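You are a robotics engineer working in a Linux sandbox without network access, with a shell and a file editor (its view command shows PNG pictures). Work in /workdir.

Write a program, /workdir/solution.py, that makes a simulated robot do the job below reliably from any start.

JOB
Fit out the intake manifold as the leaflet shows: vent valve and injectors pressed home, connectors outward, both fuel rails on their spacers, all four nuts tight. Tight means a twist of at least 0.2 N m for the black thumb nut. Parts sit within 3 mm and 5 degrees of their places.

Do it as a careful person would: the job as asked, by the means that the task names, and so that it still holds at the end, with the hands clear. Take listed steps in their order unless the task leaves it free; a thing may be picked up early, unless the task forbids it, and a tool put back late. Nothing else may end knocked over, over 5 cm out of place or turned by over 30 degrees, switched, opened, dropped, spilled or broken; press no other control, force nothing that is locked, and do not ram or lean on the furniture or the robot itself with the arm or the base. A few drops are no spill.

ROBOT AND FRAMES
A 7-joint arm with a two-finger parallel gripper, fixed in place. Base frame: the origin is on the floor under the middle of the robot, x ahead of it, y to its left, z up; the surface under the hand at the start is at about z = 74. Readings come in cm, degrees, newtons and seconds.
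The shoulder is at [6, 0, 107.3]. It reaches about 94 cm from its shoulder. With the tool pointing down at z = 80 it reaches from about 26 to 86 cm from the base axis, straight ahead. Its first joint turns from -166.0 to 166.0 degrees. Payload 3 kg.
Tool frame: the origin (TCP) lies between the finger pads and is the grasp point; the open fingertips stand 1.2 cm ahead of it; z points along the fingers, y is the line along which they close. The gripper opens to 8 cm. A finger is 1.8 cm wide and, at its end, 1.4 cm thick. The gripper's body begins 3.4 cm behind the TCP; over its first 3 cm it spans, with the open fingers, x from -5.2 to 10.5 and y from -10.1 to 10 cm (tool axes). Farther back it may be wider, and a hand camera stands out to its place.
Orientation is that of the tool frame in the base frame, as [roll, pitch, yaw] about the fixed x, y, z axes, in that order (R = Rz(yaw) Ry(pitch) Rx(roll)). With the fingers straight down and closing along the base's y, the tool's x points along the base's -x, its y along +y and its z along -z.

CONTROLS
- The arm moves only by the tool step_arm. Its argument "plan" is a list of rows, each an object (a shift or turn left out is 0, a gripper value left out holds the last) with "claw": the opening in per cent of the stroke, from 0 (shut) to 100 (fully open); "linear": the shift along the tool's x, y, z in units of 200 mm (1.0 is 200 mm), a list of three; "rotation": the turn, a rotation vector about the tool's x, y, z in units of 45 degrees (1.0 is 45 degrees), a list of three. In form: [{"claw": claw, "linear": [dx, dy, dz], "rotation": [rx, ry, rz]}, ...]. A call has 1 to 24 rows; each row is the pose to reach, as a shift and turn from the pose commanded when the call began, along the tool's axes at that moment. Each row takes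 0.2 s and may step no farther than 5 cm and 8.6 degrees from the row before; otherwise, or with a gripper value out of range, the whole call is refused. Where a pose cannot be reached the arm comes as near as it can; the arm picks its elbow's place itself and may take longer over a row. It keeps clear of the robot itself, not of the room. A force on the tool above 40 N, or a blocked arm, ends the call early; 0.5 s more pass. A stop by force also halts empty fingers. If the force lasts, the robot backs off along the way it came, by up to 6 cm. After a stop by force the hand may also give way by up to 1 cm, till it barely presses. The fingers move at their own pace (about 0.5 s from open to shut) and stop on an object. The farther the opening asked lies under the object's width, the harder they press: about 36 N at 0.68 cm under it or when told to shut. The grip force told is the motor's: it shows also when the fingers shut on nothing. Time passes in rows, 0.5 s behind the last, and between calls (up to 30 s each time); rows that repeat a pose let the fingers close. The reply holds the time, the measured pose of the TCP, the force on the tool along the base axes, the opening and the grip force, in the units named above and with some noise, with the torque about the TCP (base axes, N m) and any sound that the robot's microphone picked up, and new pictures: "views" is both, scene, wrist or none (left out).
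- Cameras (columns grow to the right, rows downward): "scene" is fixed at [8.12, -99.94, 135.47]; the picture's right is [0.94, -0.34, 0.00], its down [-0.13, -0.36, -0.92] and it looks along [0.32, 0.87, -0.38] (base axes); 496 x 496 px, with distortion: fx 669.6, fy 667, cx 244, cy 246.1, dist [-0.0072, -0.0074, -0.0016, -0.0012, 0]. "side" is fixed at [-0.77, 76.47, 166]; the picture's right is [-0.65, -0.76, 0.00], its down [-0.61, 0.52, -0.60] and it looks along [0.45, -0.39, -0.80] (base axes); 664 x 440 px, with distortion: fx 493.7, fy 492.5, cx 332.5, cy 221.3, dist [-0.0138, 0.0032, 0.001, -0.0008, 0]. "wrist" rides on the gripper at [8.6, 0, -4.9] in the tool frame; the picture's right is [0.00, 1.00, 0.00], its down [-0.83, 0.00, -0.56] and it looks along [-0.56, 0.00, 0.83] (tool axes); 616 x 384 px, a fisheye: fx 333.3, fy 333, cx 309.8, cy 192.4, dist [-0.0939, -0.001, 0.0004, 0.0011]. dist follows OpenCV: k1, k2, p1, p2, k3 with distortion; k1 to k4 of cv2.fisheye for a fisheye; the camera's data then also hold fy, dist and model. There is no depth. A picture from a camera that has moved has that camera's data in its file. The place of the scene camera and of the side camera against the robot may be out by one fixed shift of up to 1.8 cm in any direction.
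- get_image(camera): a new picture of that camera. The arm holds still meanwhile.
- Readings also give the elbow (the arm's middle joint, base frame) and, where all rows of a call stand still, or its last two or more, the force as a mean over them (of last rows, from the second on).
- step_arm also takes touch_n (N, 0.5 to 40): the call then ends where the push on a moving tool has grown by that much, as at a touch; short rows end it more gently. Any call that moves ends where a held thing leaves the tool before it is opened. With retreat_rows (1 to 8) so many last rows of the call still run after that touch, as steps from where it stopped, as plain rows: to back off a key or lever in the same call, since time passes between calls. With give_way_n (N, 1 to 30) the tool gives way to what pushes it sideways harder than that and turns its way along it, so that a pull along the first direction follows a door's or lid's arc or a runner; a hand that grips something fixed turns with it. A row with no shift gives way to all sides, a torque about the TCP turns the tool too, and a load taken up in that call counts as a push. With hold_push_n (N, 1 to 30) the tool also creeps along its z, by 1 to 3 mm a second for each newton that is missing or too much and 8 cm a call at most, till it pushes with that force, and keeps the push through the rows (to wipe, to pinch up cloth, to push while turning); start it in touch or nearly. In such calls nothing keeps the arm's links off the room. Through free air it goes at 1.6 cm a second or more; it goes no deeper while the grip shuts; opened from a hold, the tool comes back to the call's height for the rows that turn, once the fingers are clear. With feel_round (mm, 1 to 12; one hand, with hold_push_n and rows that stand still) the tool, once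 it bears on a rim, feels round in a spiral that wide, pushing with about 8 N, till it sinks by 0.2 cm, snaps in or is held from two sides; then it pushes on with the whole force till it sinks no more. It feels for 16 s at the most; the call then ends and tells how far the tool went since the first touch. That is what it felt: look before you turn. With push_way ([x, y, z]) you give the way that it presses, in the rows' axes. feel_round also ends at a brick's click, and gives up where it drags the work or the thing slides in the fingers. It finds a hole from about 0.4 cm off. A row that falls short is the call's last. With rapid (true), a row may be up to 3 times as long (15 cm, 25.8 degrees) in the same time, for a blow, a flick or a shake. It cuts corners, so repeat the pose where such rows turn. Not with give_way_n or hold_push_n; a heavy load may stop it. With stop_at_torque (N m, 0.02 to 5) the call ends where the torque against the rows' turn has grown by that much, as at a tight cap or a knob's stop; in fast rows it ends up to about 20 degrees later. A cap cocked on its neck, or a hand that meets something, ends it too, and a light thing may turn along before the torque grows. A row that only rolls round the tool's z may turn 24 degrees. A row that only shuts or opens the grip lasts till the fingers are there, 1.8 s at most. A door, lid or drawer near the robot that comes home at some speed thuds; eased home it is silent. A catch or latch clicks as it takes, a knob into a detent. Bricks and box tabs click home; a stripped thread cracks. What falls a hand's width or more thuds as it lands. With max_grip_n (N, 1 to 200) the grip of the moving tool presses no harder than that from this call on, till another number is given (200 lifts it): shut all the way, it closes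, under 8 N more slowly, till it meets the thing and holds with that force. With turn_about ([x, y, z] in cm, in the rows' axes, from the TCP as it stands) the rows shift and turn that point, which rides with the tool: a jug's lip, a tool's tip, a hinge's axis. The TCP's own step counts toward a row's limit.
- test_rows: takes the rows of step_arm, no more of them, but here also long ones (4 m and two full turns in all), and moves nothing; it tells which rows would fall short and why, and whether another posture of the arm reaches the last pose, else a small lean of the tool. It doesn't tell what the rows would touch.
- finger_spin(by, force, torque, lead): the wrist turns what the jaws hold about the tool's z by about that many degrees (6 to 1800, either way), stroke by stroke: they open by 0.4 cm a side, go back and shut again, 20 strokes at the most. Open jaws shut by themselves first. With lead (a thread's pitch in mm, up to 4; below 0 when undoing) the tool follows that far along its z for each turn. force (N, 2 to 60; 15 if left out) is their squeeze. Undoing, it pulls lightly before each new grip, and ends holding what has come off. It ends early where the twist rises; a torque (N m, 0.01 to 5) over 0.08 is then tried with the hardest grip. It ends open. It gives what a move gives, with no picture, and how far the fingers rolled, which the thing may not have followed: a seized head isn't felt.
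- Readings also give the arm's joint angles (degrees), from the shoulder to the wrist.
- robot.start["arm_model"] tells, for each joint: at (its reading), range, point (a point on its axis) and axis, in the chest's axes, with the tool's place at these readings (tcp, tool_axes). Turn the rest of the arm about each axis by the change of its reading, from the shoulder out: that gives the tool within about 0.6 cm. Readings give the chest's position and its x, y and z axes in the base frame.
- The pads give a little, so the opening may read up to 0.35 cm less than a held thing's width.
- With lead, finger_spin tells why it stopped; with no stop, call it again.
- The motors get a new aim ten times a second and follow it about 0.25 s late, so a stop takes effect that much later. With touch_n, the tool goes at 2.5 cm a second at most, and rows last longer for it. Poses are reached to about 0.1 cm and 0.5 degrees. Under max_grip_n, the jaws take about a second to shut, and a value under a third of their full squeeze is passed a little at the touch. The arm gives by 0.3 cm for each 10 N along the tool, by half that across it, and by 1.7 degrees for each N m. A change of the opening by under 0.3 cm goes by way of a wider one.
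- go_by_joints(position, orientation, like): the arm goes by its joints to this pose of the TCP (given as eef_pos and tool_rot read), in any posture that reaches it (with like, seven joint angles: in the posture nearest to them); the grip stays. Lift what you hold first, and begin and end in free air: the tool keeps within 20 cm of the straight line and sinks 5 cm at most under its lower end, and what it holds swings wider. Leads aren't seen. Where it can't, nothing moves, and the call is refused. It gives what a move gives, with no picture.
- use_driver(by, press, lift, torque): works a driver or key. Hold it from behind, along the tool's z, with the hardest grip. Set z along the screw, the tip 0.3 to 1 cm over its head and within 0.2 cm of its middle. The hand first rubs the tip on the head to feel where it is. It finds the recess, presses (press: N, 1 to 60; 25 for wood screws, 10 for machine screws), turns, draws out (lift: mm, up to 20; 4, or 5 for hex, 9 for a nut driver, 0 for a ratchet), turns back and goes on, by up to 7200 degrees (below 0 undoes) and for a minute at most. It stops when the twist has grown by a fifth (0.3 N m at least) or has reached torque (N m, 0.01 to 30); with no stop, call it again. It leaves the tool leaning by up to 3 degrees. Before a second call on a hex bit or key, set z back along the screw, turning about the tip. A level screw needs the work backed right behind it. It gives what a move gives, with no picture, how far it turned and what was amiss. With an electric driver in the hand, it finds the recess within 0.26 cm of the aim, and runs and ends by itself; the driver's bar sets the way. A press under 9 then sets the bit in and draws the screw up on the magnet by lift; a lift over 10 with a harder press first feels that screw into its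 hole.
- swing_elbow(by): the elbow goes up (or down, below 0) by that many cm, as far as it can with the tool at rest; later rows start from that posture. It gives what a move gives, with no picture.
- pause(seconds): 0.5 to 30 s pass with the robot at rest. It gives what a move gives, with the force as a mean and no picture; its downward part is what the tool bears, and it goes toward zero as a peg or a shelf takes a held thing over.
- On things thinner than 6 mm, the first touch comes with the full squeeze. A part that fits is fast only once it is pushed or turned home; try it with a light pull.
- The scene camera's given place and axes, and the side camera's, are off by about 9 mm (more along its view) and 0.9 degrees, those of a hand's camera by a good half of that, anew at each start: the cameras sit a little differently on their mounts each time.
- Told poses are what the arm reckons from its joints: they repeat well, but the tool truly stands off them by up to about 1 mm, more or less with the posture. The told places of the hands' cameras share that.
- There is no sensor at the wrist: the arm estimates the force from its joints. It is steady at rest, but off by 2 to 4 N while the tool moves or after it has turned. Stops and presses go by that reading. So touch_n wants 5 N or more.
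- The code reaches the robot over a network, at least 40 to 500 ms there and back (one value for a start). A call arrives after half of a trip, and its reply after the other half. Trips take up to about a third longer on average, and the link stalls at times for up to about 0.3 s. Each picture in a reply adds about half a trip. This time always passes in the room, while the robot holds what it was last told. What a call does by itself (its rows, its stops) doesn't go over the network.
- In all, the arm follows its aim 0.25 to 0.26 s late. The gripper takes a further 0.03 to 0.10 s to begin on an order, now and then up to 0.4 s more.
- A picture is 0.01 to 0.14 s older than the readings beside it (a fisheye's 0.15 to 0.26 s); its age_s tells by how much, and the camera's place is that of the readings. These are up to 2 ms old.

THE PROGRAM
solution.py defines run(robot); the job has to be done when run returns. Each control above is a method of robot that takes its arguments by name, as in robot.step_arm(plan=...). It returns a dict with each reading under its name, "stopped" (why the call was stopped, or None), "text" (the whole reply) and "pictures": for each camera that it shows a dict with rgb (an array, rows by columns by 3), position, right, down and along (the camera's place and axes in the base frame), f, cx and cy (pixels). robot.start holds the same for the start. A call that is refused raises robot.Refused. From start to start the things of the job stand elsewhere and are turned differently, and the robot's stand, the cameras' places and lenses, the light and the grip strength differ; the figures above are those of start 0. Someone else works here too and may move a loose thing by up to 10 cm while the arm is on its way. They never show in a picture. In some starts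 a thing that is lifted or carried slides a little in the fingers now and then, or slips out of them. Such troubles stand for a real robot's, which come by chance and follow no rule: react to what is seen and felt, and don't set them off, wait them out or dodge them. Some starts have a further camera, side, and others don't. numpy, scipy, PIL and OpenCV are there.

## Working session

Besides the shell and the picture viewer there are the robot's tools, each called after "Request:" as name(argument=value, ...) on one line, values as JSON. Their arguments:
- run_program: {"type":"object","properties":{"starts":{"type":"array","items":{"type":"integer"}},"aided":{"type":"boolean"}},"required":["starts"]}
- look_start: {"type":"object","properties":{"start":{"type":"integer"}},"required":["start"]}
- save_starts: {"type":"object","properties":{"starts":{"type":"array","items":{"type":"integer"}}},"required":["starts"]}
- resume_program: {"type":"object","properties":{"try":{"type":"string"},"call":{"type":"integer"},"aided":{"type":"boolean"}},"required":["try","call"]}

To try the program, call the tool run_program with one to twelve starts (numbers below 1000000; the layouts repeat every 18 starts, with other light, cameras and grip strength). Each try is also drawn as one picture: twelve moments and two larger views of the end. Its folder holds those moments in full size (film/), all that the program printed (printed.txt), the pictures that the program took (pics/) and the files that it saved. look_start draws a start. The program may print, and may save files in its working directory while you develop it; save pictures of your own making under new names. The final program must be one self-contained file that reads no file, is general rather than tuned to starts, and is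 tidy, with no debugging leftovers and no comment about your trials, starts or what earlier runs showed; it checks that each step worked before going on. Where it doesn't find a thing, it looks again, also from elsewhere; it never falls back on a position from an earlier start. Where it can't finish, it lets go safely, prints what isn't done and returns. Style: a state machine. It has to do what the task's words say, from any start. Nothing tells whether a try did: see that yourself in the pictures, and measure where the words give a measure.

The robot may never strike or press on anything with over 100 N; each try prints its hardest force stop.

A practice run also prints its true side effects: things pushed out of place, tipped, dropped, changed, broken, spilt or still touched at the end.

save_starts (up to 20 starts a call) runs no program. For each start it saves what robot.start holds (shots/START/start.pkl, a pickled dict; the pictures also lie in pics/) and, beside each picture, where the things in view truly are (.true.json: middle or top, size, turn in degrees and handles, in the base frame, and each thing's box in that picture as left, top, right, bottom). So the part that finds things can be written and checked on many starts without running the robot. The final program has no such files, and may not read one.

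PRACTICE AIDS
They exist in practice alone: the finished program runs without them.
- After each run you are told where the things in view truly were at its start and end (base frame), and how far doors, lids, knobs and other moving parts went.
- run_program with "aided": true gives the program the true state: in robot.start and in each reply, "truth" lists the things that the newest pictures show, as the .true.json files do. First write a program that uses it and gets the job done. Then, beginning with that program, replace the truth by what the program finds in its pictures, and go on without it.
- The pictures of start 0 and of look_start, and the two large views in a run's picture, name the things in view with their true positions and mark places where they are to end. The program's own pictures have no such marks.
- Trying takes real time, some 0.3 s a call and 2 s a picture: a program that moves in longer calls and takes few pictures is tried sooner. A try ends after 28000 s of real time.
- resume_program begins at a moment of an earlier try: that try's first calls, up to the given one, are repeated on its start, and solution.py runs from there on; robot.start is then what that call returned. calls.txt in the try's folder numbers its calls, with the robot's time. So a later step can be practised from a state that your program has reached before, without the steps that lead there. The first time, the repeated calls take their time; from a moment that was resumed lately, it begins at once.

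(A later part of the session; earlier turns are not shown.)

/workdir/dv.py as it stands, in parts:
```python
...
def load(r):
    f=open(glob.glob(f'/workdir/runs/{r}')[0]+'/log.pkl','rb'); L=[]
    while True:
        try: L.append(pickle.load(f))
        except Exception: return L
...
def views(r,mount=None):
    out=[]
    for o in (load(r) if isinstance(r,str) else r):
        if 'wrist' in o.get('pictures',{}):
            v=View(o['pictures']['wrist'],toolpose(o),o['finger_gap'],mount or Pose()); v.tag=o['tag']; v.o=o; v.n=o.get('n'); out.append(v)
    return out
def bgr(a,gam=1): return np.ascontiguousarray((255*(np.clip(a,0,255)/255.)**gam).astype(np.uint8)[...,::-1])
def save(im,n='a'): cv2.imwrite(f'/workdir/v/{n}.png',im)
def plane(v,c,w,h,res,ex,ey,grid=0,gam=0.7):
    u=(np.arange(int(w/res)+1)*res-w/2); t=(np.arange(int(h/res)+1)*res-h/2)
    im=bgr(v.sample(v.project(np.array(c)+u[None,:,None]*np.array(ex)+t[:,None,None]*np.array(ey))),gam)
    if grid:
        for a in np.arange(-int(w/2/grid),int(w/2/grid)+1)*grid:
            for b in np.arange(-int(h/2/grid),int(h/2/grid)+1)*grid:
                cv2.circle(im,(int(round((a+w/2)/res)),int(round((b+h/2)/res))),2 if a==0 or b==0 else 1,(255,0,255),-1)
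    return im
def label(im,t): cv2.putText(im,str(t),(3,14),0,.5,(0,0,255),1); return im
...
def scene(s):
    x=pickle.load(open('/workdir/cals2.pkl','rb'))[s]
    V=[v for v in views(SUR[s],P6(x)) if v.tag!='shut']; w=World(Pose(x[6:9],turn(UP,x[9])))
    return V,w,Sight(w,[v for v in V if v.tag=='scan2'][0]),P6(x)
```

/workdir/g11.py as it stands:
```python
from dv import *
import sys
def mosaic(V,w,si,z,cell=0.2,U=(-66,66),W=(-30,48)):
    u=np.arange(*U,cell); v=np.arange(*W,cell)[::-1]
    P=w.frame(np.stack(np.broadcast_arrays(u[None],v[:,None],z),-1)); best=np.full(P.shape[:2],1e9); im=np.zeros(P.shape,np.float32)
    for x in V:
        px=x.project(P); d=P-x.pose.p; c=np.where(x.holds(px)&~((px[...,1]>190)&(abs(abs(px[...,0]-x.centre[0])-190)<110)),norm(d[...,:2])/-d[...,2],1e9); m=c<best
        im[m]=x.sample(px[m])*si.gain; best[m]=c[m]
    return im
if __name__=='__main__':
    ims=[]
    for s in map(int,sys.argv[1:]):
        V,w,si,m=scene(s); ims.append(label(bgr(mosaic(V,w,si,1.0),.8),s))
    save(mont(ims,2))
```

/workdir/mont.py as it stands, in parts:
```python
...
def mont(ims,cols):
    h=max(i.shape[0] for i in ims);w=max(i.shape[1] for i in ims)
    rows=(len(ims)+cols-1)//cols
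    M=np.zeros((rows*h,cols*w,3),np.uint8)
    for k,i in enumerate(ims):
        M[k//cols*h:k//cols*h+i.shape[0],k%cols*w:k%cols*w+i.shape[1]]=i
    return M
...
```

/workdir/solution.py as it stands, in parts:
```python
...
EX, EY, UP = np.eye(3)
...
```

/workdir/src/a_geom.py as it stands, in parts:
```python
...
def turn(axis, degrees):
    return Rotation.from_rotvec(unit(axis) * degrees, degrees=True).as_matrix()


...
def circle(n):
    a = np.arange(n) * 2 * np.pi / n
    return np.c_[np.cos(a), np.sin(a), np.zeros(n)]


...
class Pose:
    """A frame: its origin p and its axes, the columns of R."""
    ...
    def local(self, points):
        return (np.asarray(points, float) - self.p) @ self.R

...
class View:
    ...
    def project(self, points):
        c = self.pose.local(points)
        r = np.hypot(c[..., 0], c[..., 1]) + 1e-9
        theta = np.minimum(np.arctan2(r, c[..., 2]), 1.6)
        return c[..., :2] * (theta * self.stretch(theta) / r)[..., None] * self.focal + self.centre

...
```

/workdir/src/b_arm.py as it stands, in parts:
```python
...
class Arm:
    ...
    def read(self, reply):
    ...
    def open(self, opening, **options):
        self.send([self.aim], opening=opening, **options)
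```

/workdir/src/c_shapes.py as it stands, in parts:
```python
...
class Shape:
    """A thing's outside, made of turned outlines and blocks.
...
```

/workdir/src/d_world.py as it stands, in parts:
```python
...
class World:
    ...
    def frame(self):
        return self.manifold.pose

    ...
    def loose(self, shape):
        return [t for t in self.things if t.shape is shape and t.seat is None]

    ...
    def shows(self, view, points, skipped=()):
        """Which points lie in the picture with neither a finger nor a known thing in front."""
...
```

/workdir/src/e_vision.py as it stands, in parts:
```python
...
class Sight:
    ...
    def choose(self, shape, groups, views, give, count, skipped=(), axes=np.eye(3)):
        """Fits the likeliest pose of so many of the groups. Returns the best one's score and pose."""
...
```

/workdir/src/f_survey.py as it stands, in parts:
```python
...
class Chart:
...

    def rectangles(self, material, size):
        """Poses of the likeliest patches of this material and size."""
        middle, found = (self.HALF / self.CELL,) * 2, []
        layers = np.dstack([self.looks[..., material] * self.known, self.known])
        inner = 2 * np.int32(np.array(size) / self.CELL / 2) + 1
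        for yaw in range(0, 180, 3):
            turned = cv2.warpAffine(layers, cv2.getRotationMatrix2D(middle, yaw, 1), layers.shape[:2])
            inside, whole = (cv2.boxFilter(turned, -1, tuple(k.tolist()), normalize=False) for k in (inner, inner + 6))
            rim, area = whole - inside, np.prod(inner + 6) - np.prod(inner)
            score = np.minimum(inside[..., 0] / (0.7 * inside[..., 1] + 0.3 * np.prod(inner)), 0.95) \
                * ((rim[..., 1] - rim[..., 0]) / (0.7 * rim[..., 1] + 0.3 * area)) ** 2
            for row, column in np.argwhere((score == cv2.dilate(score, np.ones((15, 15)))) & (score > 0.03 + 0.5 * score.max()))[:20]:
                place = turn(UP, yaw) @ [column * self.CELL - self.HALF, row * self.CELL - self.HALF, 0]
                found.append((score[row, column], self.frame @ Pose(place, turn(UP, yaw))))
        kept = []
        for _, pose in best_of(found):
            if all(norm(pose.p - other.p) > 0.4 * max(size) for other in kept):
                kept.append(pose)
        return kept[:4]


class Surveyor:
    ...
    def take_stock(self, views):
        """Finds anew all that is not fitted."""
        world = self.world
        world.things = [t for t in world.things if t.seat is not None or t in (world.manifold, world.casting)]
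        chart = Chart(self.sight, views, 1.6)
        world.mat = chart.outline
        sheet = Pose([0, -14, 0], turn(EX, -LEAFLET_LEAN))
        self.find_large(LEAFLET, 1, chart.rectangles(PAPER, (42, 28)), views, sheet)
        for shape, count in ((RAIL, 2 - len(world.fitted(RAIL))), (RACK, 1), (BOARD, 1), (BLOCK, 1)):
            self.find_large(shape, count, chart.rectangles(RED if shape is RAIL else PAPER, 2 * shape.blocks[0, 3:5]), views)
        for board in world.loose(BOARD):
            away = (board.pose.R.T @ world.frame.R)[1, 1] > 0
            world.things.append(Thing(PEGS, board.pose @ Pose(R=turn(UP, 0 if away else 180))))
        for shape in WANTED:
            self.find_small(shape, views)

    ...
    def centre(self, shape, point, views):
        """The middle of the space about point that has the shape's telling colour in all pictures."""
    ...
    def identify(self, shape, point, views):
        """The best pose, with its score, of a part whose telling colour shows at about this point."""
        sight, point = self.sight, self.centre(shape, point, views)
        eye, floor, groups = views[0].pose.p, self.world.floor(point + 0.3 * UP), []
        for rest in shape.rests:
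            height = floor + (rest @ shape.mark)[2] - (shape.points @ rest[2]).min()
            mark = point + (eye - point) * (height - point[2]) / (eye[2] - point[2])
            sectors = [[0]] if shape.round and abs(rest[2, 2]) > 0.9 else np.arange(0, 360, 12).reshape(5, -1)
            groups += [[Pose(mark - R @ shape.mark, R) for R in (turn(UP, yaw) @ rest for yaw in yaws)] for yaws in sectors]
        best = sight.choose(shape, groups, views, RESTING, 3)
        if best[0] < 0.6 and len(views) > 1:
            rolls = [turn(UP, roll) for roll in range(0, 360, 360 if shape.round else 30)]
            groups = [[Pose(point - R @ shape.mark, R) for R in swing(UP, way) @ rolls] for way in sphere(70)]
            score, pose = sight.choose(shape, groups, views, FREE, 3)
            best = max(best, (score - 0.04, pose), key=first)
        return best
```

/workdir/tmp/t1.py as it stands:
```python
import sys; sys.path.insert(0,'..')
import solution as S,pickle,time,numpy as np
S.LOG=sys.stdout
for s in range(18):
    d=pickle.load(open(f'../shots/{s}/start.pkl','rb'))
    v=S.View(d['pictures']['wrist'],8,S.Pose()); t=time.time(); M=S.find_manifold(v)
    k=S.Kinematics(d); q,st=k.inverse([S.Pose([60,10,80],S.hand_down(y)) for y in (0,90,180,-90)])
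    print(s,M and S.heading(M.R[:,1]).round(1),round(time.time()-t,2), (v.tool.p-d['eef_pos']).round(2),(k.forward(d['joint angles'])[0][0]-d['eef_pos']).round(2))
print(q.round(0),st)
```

```bash
cd /workdir && python3 - <<'E'
s=open('src/f_survey.py').read()
a=s.index("        sight, point = self.sight, self.centre"); b=s.index("        if best[0] < 0.6 and len")
s=s[:a]+'''        sight, point, eye, found = self.sight, self.centre(shape, point, views), views[0].pose.p, []
        floors = {round(self.world.floor(point + UP + aside), 2) for aside in circle(5)}
        for floor, rest in itertools.product(floors, shape.rests):
            height = floor + (rest @ shape.mark)[2] - (shape.points @ rest[2]).min()
            mark = point + (eye - point) * (height - point[2]) / (eye[2] - point[2])
            sectors = [[0]] if shape.round and abs(rest[2, 2]) > 0.9 else np.arange(0, 360, 12).reshape(5, -1)
            groups = [[Pose(mark - R @ shape.mark, R) for R in (turn(UP, yaw) @ rest for yaw in yaws)] for yaws in sectors]
            found.append(sight.choose(shape, groups, views, RESTING, 1))
        best = max(found, key=first)
'''+s[b:]
open('src/f_survey.py','w').write(s)
E
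(python3 t1.py 0 1 2 3 4 5 6 > tmp/o1 2>&1 &  python3 t1.py 7 8 9 10 11 12 14 > tmp/o2 2>&1; wait); cat tmp/o1 tmp/o2 | sed 's/(0.[0-3],-\?[01])/+/g; s/\[.*\] t / t /; s/\[t[01]\]//g; s/leaet.*injor//' ; python3 t1.py 1 7 12 0 >/dev/null
```

```text
0 7.9  t 1.3 23.3
     0.74+ 0.73+ 0.70+ 0.66+ 0.63+ 0.62+ 0.58+ 0.55+ | venve 0.86 | spaer 0.92+ 0.92+ 0.91+ 0.86+ | nutut 0.91+ 0.86 0.83 0.78+
1 7.9  t 1.4 26.1
     0.70+ 0.69+ 0.66+ 0.60+ 0.59+ 0.59+ 0.59(1.2,-1) 0.55+ | venve 0.81 | spaer 0.90+ 0.88+ 0.88+ 0.63+ | nutut 0.81+ 0.77+ 0.66 0.62
2 7.9  t 1.3 24.7
     0.71+ 0.71+ 0.67+ 0.65+ 0.64+ 0.63+ 0.63+ 0.60+ | venve 0.90 | spaer 0.94+ 0.93+ 0.92+ 0.85 | nutut 0.77+ 0.72+ 0.66+ 0.61
3 7.9  t 1.3 24.7
     0.70+ 0.69+ 0.69+ 0.68+ 0.67+ 0.66+ 0.63+ 0.61+ | venve 0.84 | spaer 0.92+ 0.91+ 0.89+ 0.87+ | nutut 0.91 0.89+ 0.88 0.81+
4 7.9  t 1.3 21.8
     0.72+ 0.71+ 0.71+ 0.71+ 0.71+ 0.68+ 0.64+ 0.61(1.5,0) | venve 0.86 | spaer 0.93+ 0.92+ 0.88+ 0.76+ | nutut 0.89 0.85+ 0.82+ 0.75
5 7.9  t 1.3 15.4
     0.71+ 0.70+ 0.70+ 0.67+ 0.66+ 0.66+ 0.63+ 0.61+ | venve 0.84 | spaer 0.93+ 0.88+ 0.86+ 0.67+ | nutut 0.88+ 0.81 0.75+ 0.70
6 7.9  t 1.2 21.0
     0.68+ 0.66+ 0.65+ 0.65+ 0.64+ 0.63+ 0.63+ 0.59+ | venve 0.82 | spaer 0.89+ 0.87+ 0.84+ 0.71+ | nutut 0.83 0.82+ 0.82+ 0.79
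7 7.9  t 1.4 23.3
     0.67+ 0.66+ 0.66+ 0.63+ 0.62+ 0.62+ 0.62+ 0.58+ | venve 0.84 | spaer 0.91+ 0.91+ 0.89+ 0.62(0.8,0) | nutut 0.78 0.69 0.68+ 0.65(0.4,89)
8 7.9  t 1.4 23.8
     0.76+ 0.75+ 0.70+ 0.69+ 0.69+ 0.69+ 0.67+ 0.66+ | venve 0.91 | spaer 0.94+ 0.93+ 0.90+ 0.89+ | nutut 0.88+ 0.88+ 0.76 0.75
9 7.9  t 1.4 22.3
     0.75+ 0.73+ 0.72+ 0.71+ 0.68+ 0.67+ 0.64+ 0.61+ | venve 0.85 | spaer 0.89+ 0.88+ 0.85+ 0.79+ | nutut 0.91 0.82+ 0.79+ 0.74
10 7.9  t 1.3 24.5
     0.72+ 0.70+ 0.69+ 0.68+ 0.67+ 0.66+ 0.62+ 0.62+ | venve 0.84 | spaer 0.93+ 0.89+ 0.87+ 0.76+ | nutut 0.81 0.76 0.74+ 0.70+
11 7.9  t 1.3 24.1
     0.72+ 0.69+ 0.66+ 0.63+ 0.60+ 0.59+ 0.57+ 0.49(1.2,0) | venve 0.91 | spaer 0.93+ 0.92+ 0.90+ 0.77+ | nutut 0.88 0.85+ 0.84+ 0.77
12 8.0  t 1.2 22.0
     0.67+ 0.67+ 0.63+ 0.63+ 0.63+ 0.62+ 0.62+ 0.55+ | venve 0.78 | spaer 0.90+ 0.76+ 0.74+ 0.69+ | nutut 0.88 0.86 0.81+ 0.79+
14 7.9  t 1.3 22.0
     0.70+ 0.69+ 0.66+ 0.65+ 0.62+ 0.62+ 0.60+ 0.57+ | venve 0.84 | spaer 0.93+ 0.92+ 0.89+ 0.85+ | nutut 0.87 0.76+ 0.75+ 0.70
```

View /workdir/v/a.png

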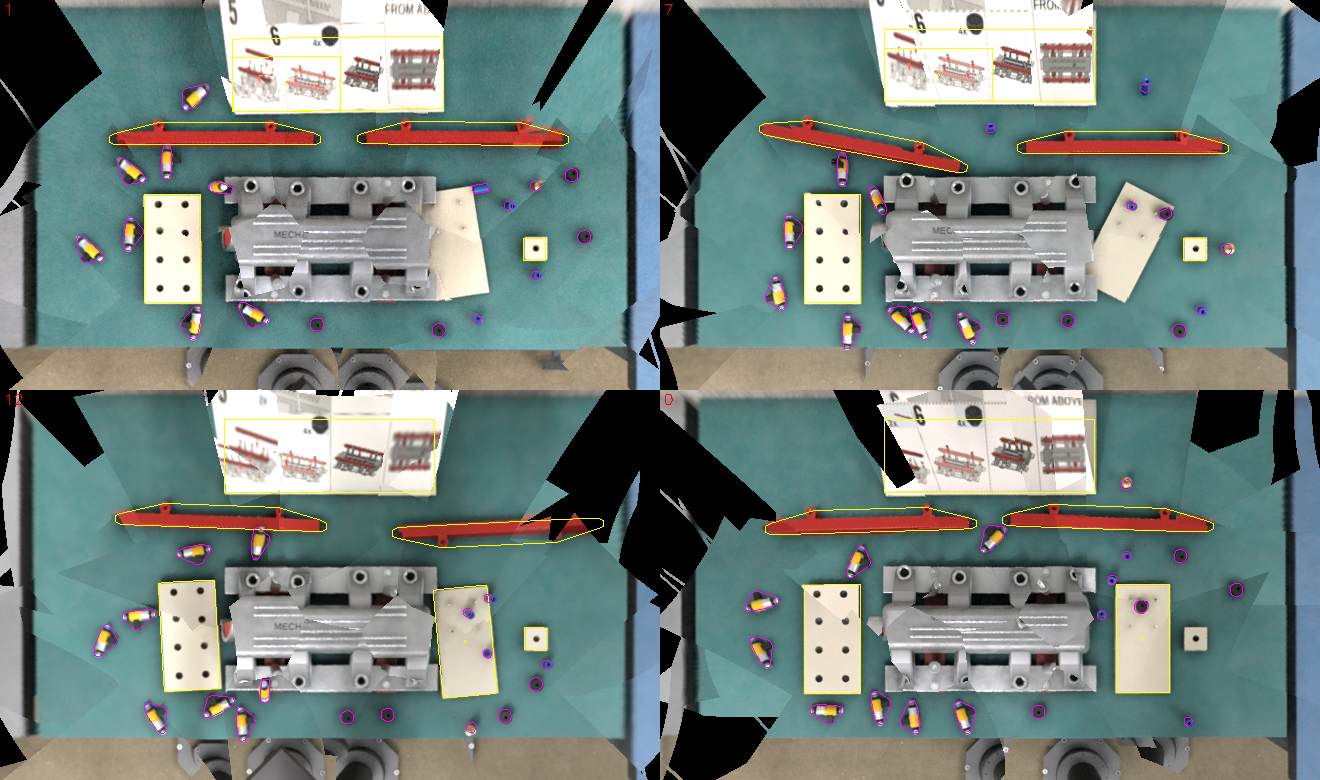

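```bash
cd /workdir && python3 - <<'E'
s=open('src/f_survey.py').read()
s=s.replace('''    def rectangles(self''','''    def blank(self, points):
        """Takes the area about these points out of later searches."""
        cells = np.int32((self.frame.local(points)[:, :2] + self.HALF) / self.CELL)
        cv2.fillConvexPoly(self.known, cv2.convexHull(cells), 0)

    def rectangles(self''')
s=s.replace('''        for shape, count in ((RAIL, 2 -''','''        chart.blank(world.frame(CASTING.points))
        for leaflet in world.loose(LEAFLET):
            chart.blank(leaflet.pose(LEAFLET.points * [1.3, 1, 2]))
        for shape, count in ((RAIL, 2 -''')
open('src/f_survey.py','w').write(s)
E
(python3 t1.py 0 1 2 3 4 5 6 > tmp/o1 2>&1 &  python3 t1.py 7 8 9 10 11 12 14 > tmp/o2 2>&1; wait); cat tmp/o1 tmp/o2 | sed 's/(0.[0-3],-\?[01])/+/g; s/\[.*\] t / t /; s/\[t[01]\]//g; s/injor.*//' | paste - -
cat > g20.py <<'E'
from t1 import *
V,w,si,m=scene(4)
ims=[]
for v in V:
  if v.tag in('cal3','sur1','sur5','sur6'):
    im=cv2.resize(bgr(v.rgb*si.gain,.9),None,fx=2,fy=2,interpolation=cv2.INTER_CUBIC)
    for b in CASTING.blocks:
        sh=Shape('x',blocks=[(b[:3],b[3:6],0)],grain=.3); P=w.frame(sh.points); P=P[w.shows(v,P)]
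        for p in v.project(P): cv2.circle(im,(int(p[0]*2+1),int(p[1]*2+1)),0,(255,0,255),-1)
    c=np.int32(np.clip(2*v.project(w.frame([{'sur1':-15}.get(v.tag,13),-7,4])),[330,250],[1232-330,768-250])); ims.append(im[c[1]-250:c[1]+250,c[0]-330:c[0]+330])
save(mont(ims,2))
E
python3 g20.py
```

```text
0 7.9  t 1.4 23.3	    leaet 0.81 | fueil 0.84+ 0.84+ | injck 0.78 | pegrd 0.89 | valck 0.81 | 
1 7.9  t 1.4 26.3	    leaet 0.85 | fueil 0.82+ 0.79+ | injck 0.85 | pegrd 0.94 | valck 0.85 | 
2 7.9  t 1.3 24.9	    leaet 0.84 | fueil 0.83+ 0.82+ | injck 0.81 | pegrd 0.88 | valck 0.62 | 
3 7.9  t 1.4 25.8	    leaet 0.84 | fueil 0.85+ 0.85+ | injck 0.91 | pegrd 0.88 | valck 0.76 | 
4 7.9  t 1.4 23.0	    leaet 0.83 | fueil 0.83+ 0.78+ | injck 0.83 | pegrd 0.88 | valck 0.84 | 
5 7.9  t 1.4 16.0	    leaet 0.84 | fueil 0.85+ 0.81+ | injck 0.89 | pegrd 0.88 | valck 0.76 | 
6 7.9  t 1.2 22.3	    leaet 0.81 | fueil 0.80+ 0.77+ | injck 0.78 | pegrd 0.84 | valck 0.65 | 
7 7.9  t 1.4 22.9	    leaet 0.82 | fueil 0.83+ 0.78+ | injck 0.86 | pegrd 0.82 | valck 0.85 | 
8 7.9  t 1.4 24.9	    leaet 0.83 | fueil 0.82+ 0.81+ | injck 0.89 | pegrd 0.90 | valck 0.87 | 
9 7.9  t 1.4 22.2	    leaet 0.85 | fueil 0.85+ 0.83+ | injck 0.89 | pegrd 0.89 | valck 0.85 | 
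10 7.9  t 1.3 24.9	    leaet 0.85 | fueil 0.82+ 0.80+ | injck 0.88 | pegrd 0.89 | valck 0.69 | 
11 7.9  t 1.4 25.4	    leaet 0.81 | fueil 0.83+ 0.76+ | injck 0.78 | pegrd 0.89 | valck 0.77 | 
12 8.0  t 1.3 23.3	    leaet 0.84 | fueil 0.81+ 0.80(0.4,0) | injck 0.86 | pegrd 0.86 | valck 0.81 | 
14 7.9  t 1.4 23.9	    leaet 0.84 | fueil 0.84+ 0.83+ | injck 0.83 | pegrd 0.91 | valck 0.85 | 
```

View /workdir/v/a.png

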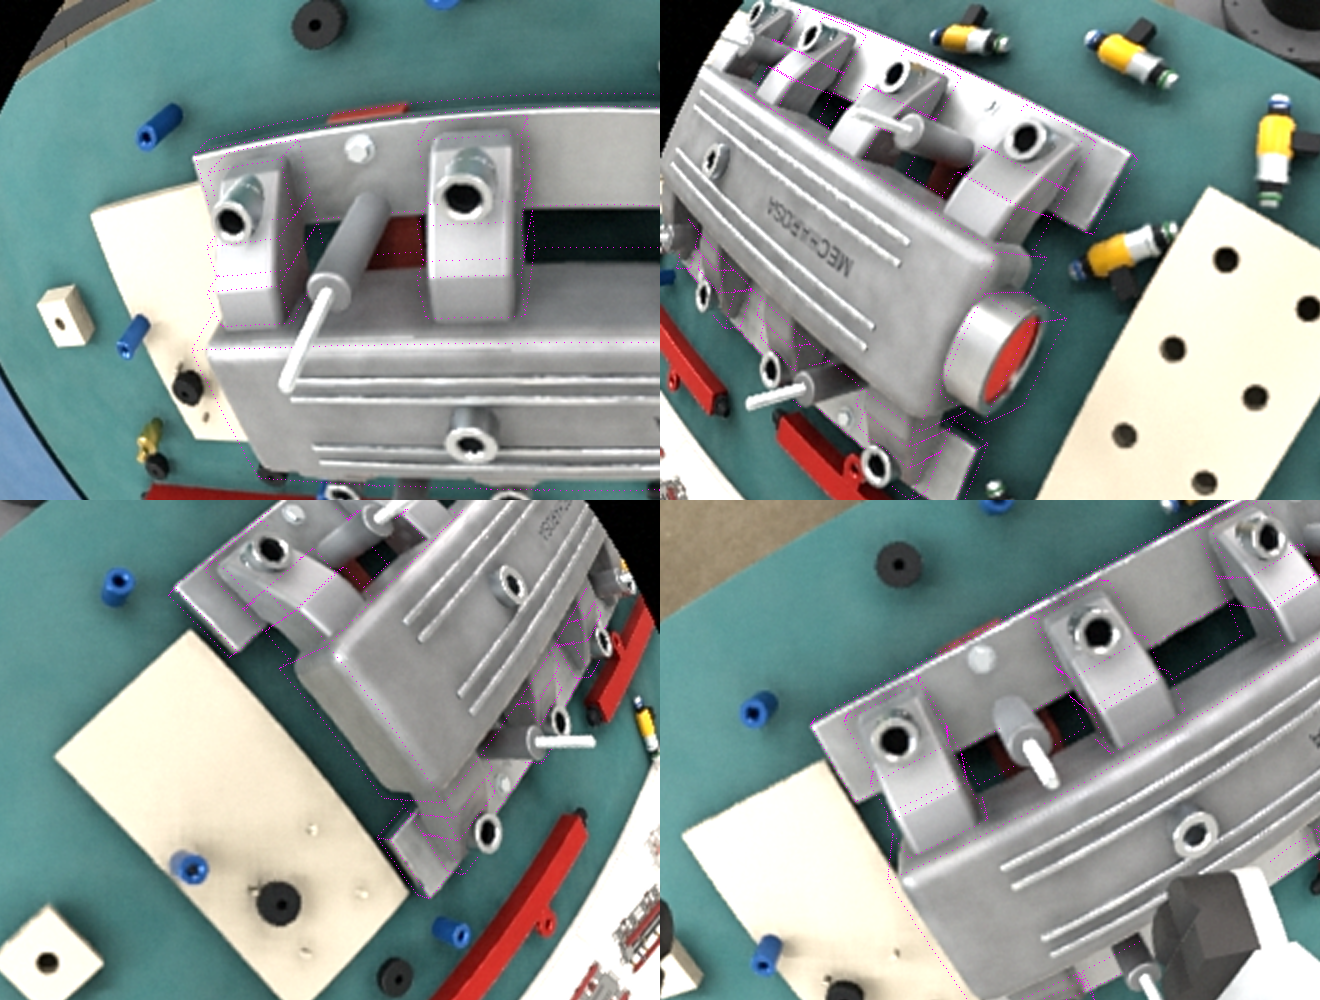

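```bash
cd /workdir && cat > g21.py <<'E'
from t1 import *
V,w,si,m=scene(4); F=w.frame; D={v.tag:v for v in V}; ims=[]
ims.append(label(plane(D['sur5'],F([16.77+1.9,-7,5]),14,11,.025,-F.R[:,1],-UP,1),'runner side u=18.67'))
ims.append(label(plane(D['sur5'],F([20,0,5]),14,11,.025,-F.R[:,1],-UP,1),'end u=20'))
ims.append(label(plane(D['sur6'],F([10,-7,7]),14,11,.025,F.R[:,0],-F.R[:,1],1),'z=7'))
ims.append(label(plane(D['cal3'],F([10,-7,7]),14,11,.025,F.R[:,0],-F.R[:,1],1),'z=7'))
save(mont(ims,2))
print([ (n,F.local(p)) for n,p,R in pickle.load(open('tmp/w4.pkl','rb'))[3] if n in('spacer',)])
a=pickle.load(open('tmp/w2.pkl','rb')); print([ (n,Pose(a[0],a[1]).local(p)) for n,p,R in a[3] if n in('spacer',)])
E
python3 g21.py
```

```text
[('spacer', array([20.93, 15.87, -0.02])), ('spacer', array([  6.38, -18.46,  -0.01])), ('spacer', array([ 23.5 , -14.5 ,  -0.01])), ('spacer', array([31.84, -0.59,  0.74]))]
[('spacer', array([ 15.53, -18.1 ,  -0.03])), ('spacer', array([ 19.67, -15.72,  -0.02])), ('spacer', array([ 23.33, -20.1 ,  -0.03])), ('spacer', array([ 1.8 ,  5.99, -0.05]))]
```

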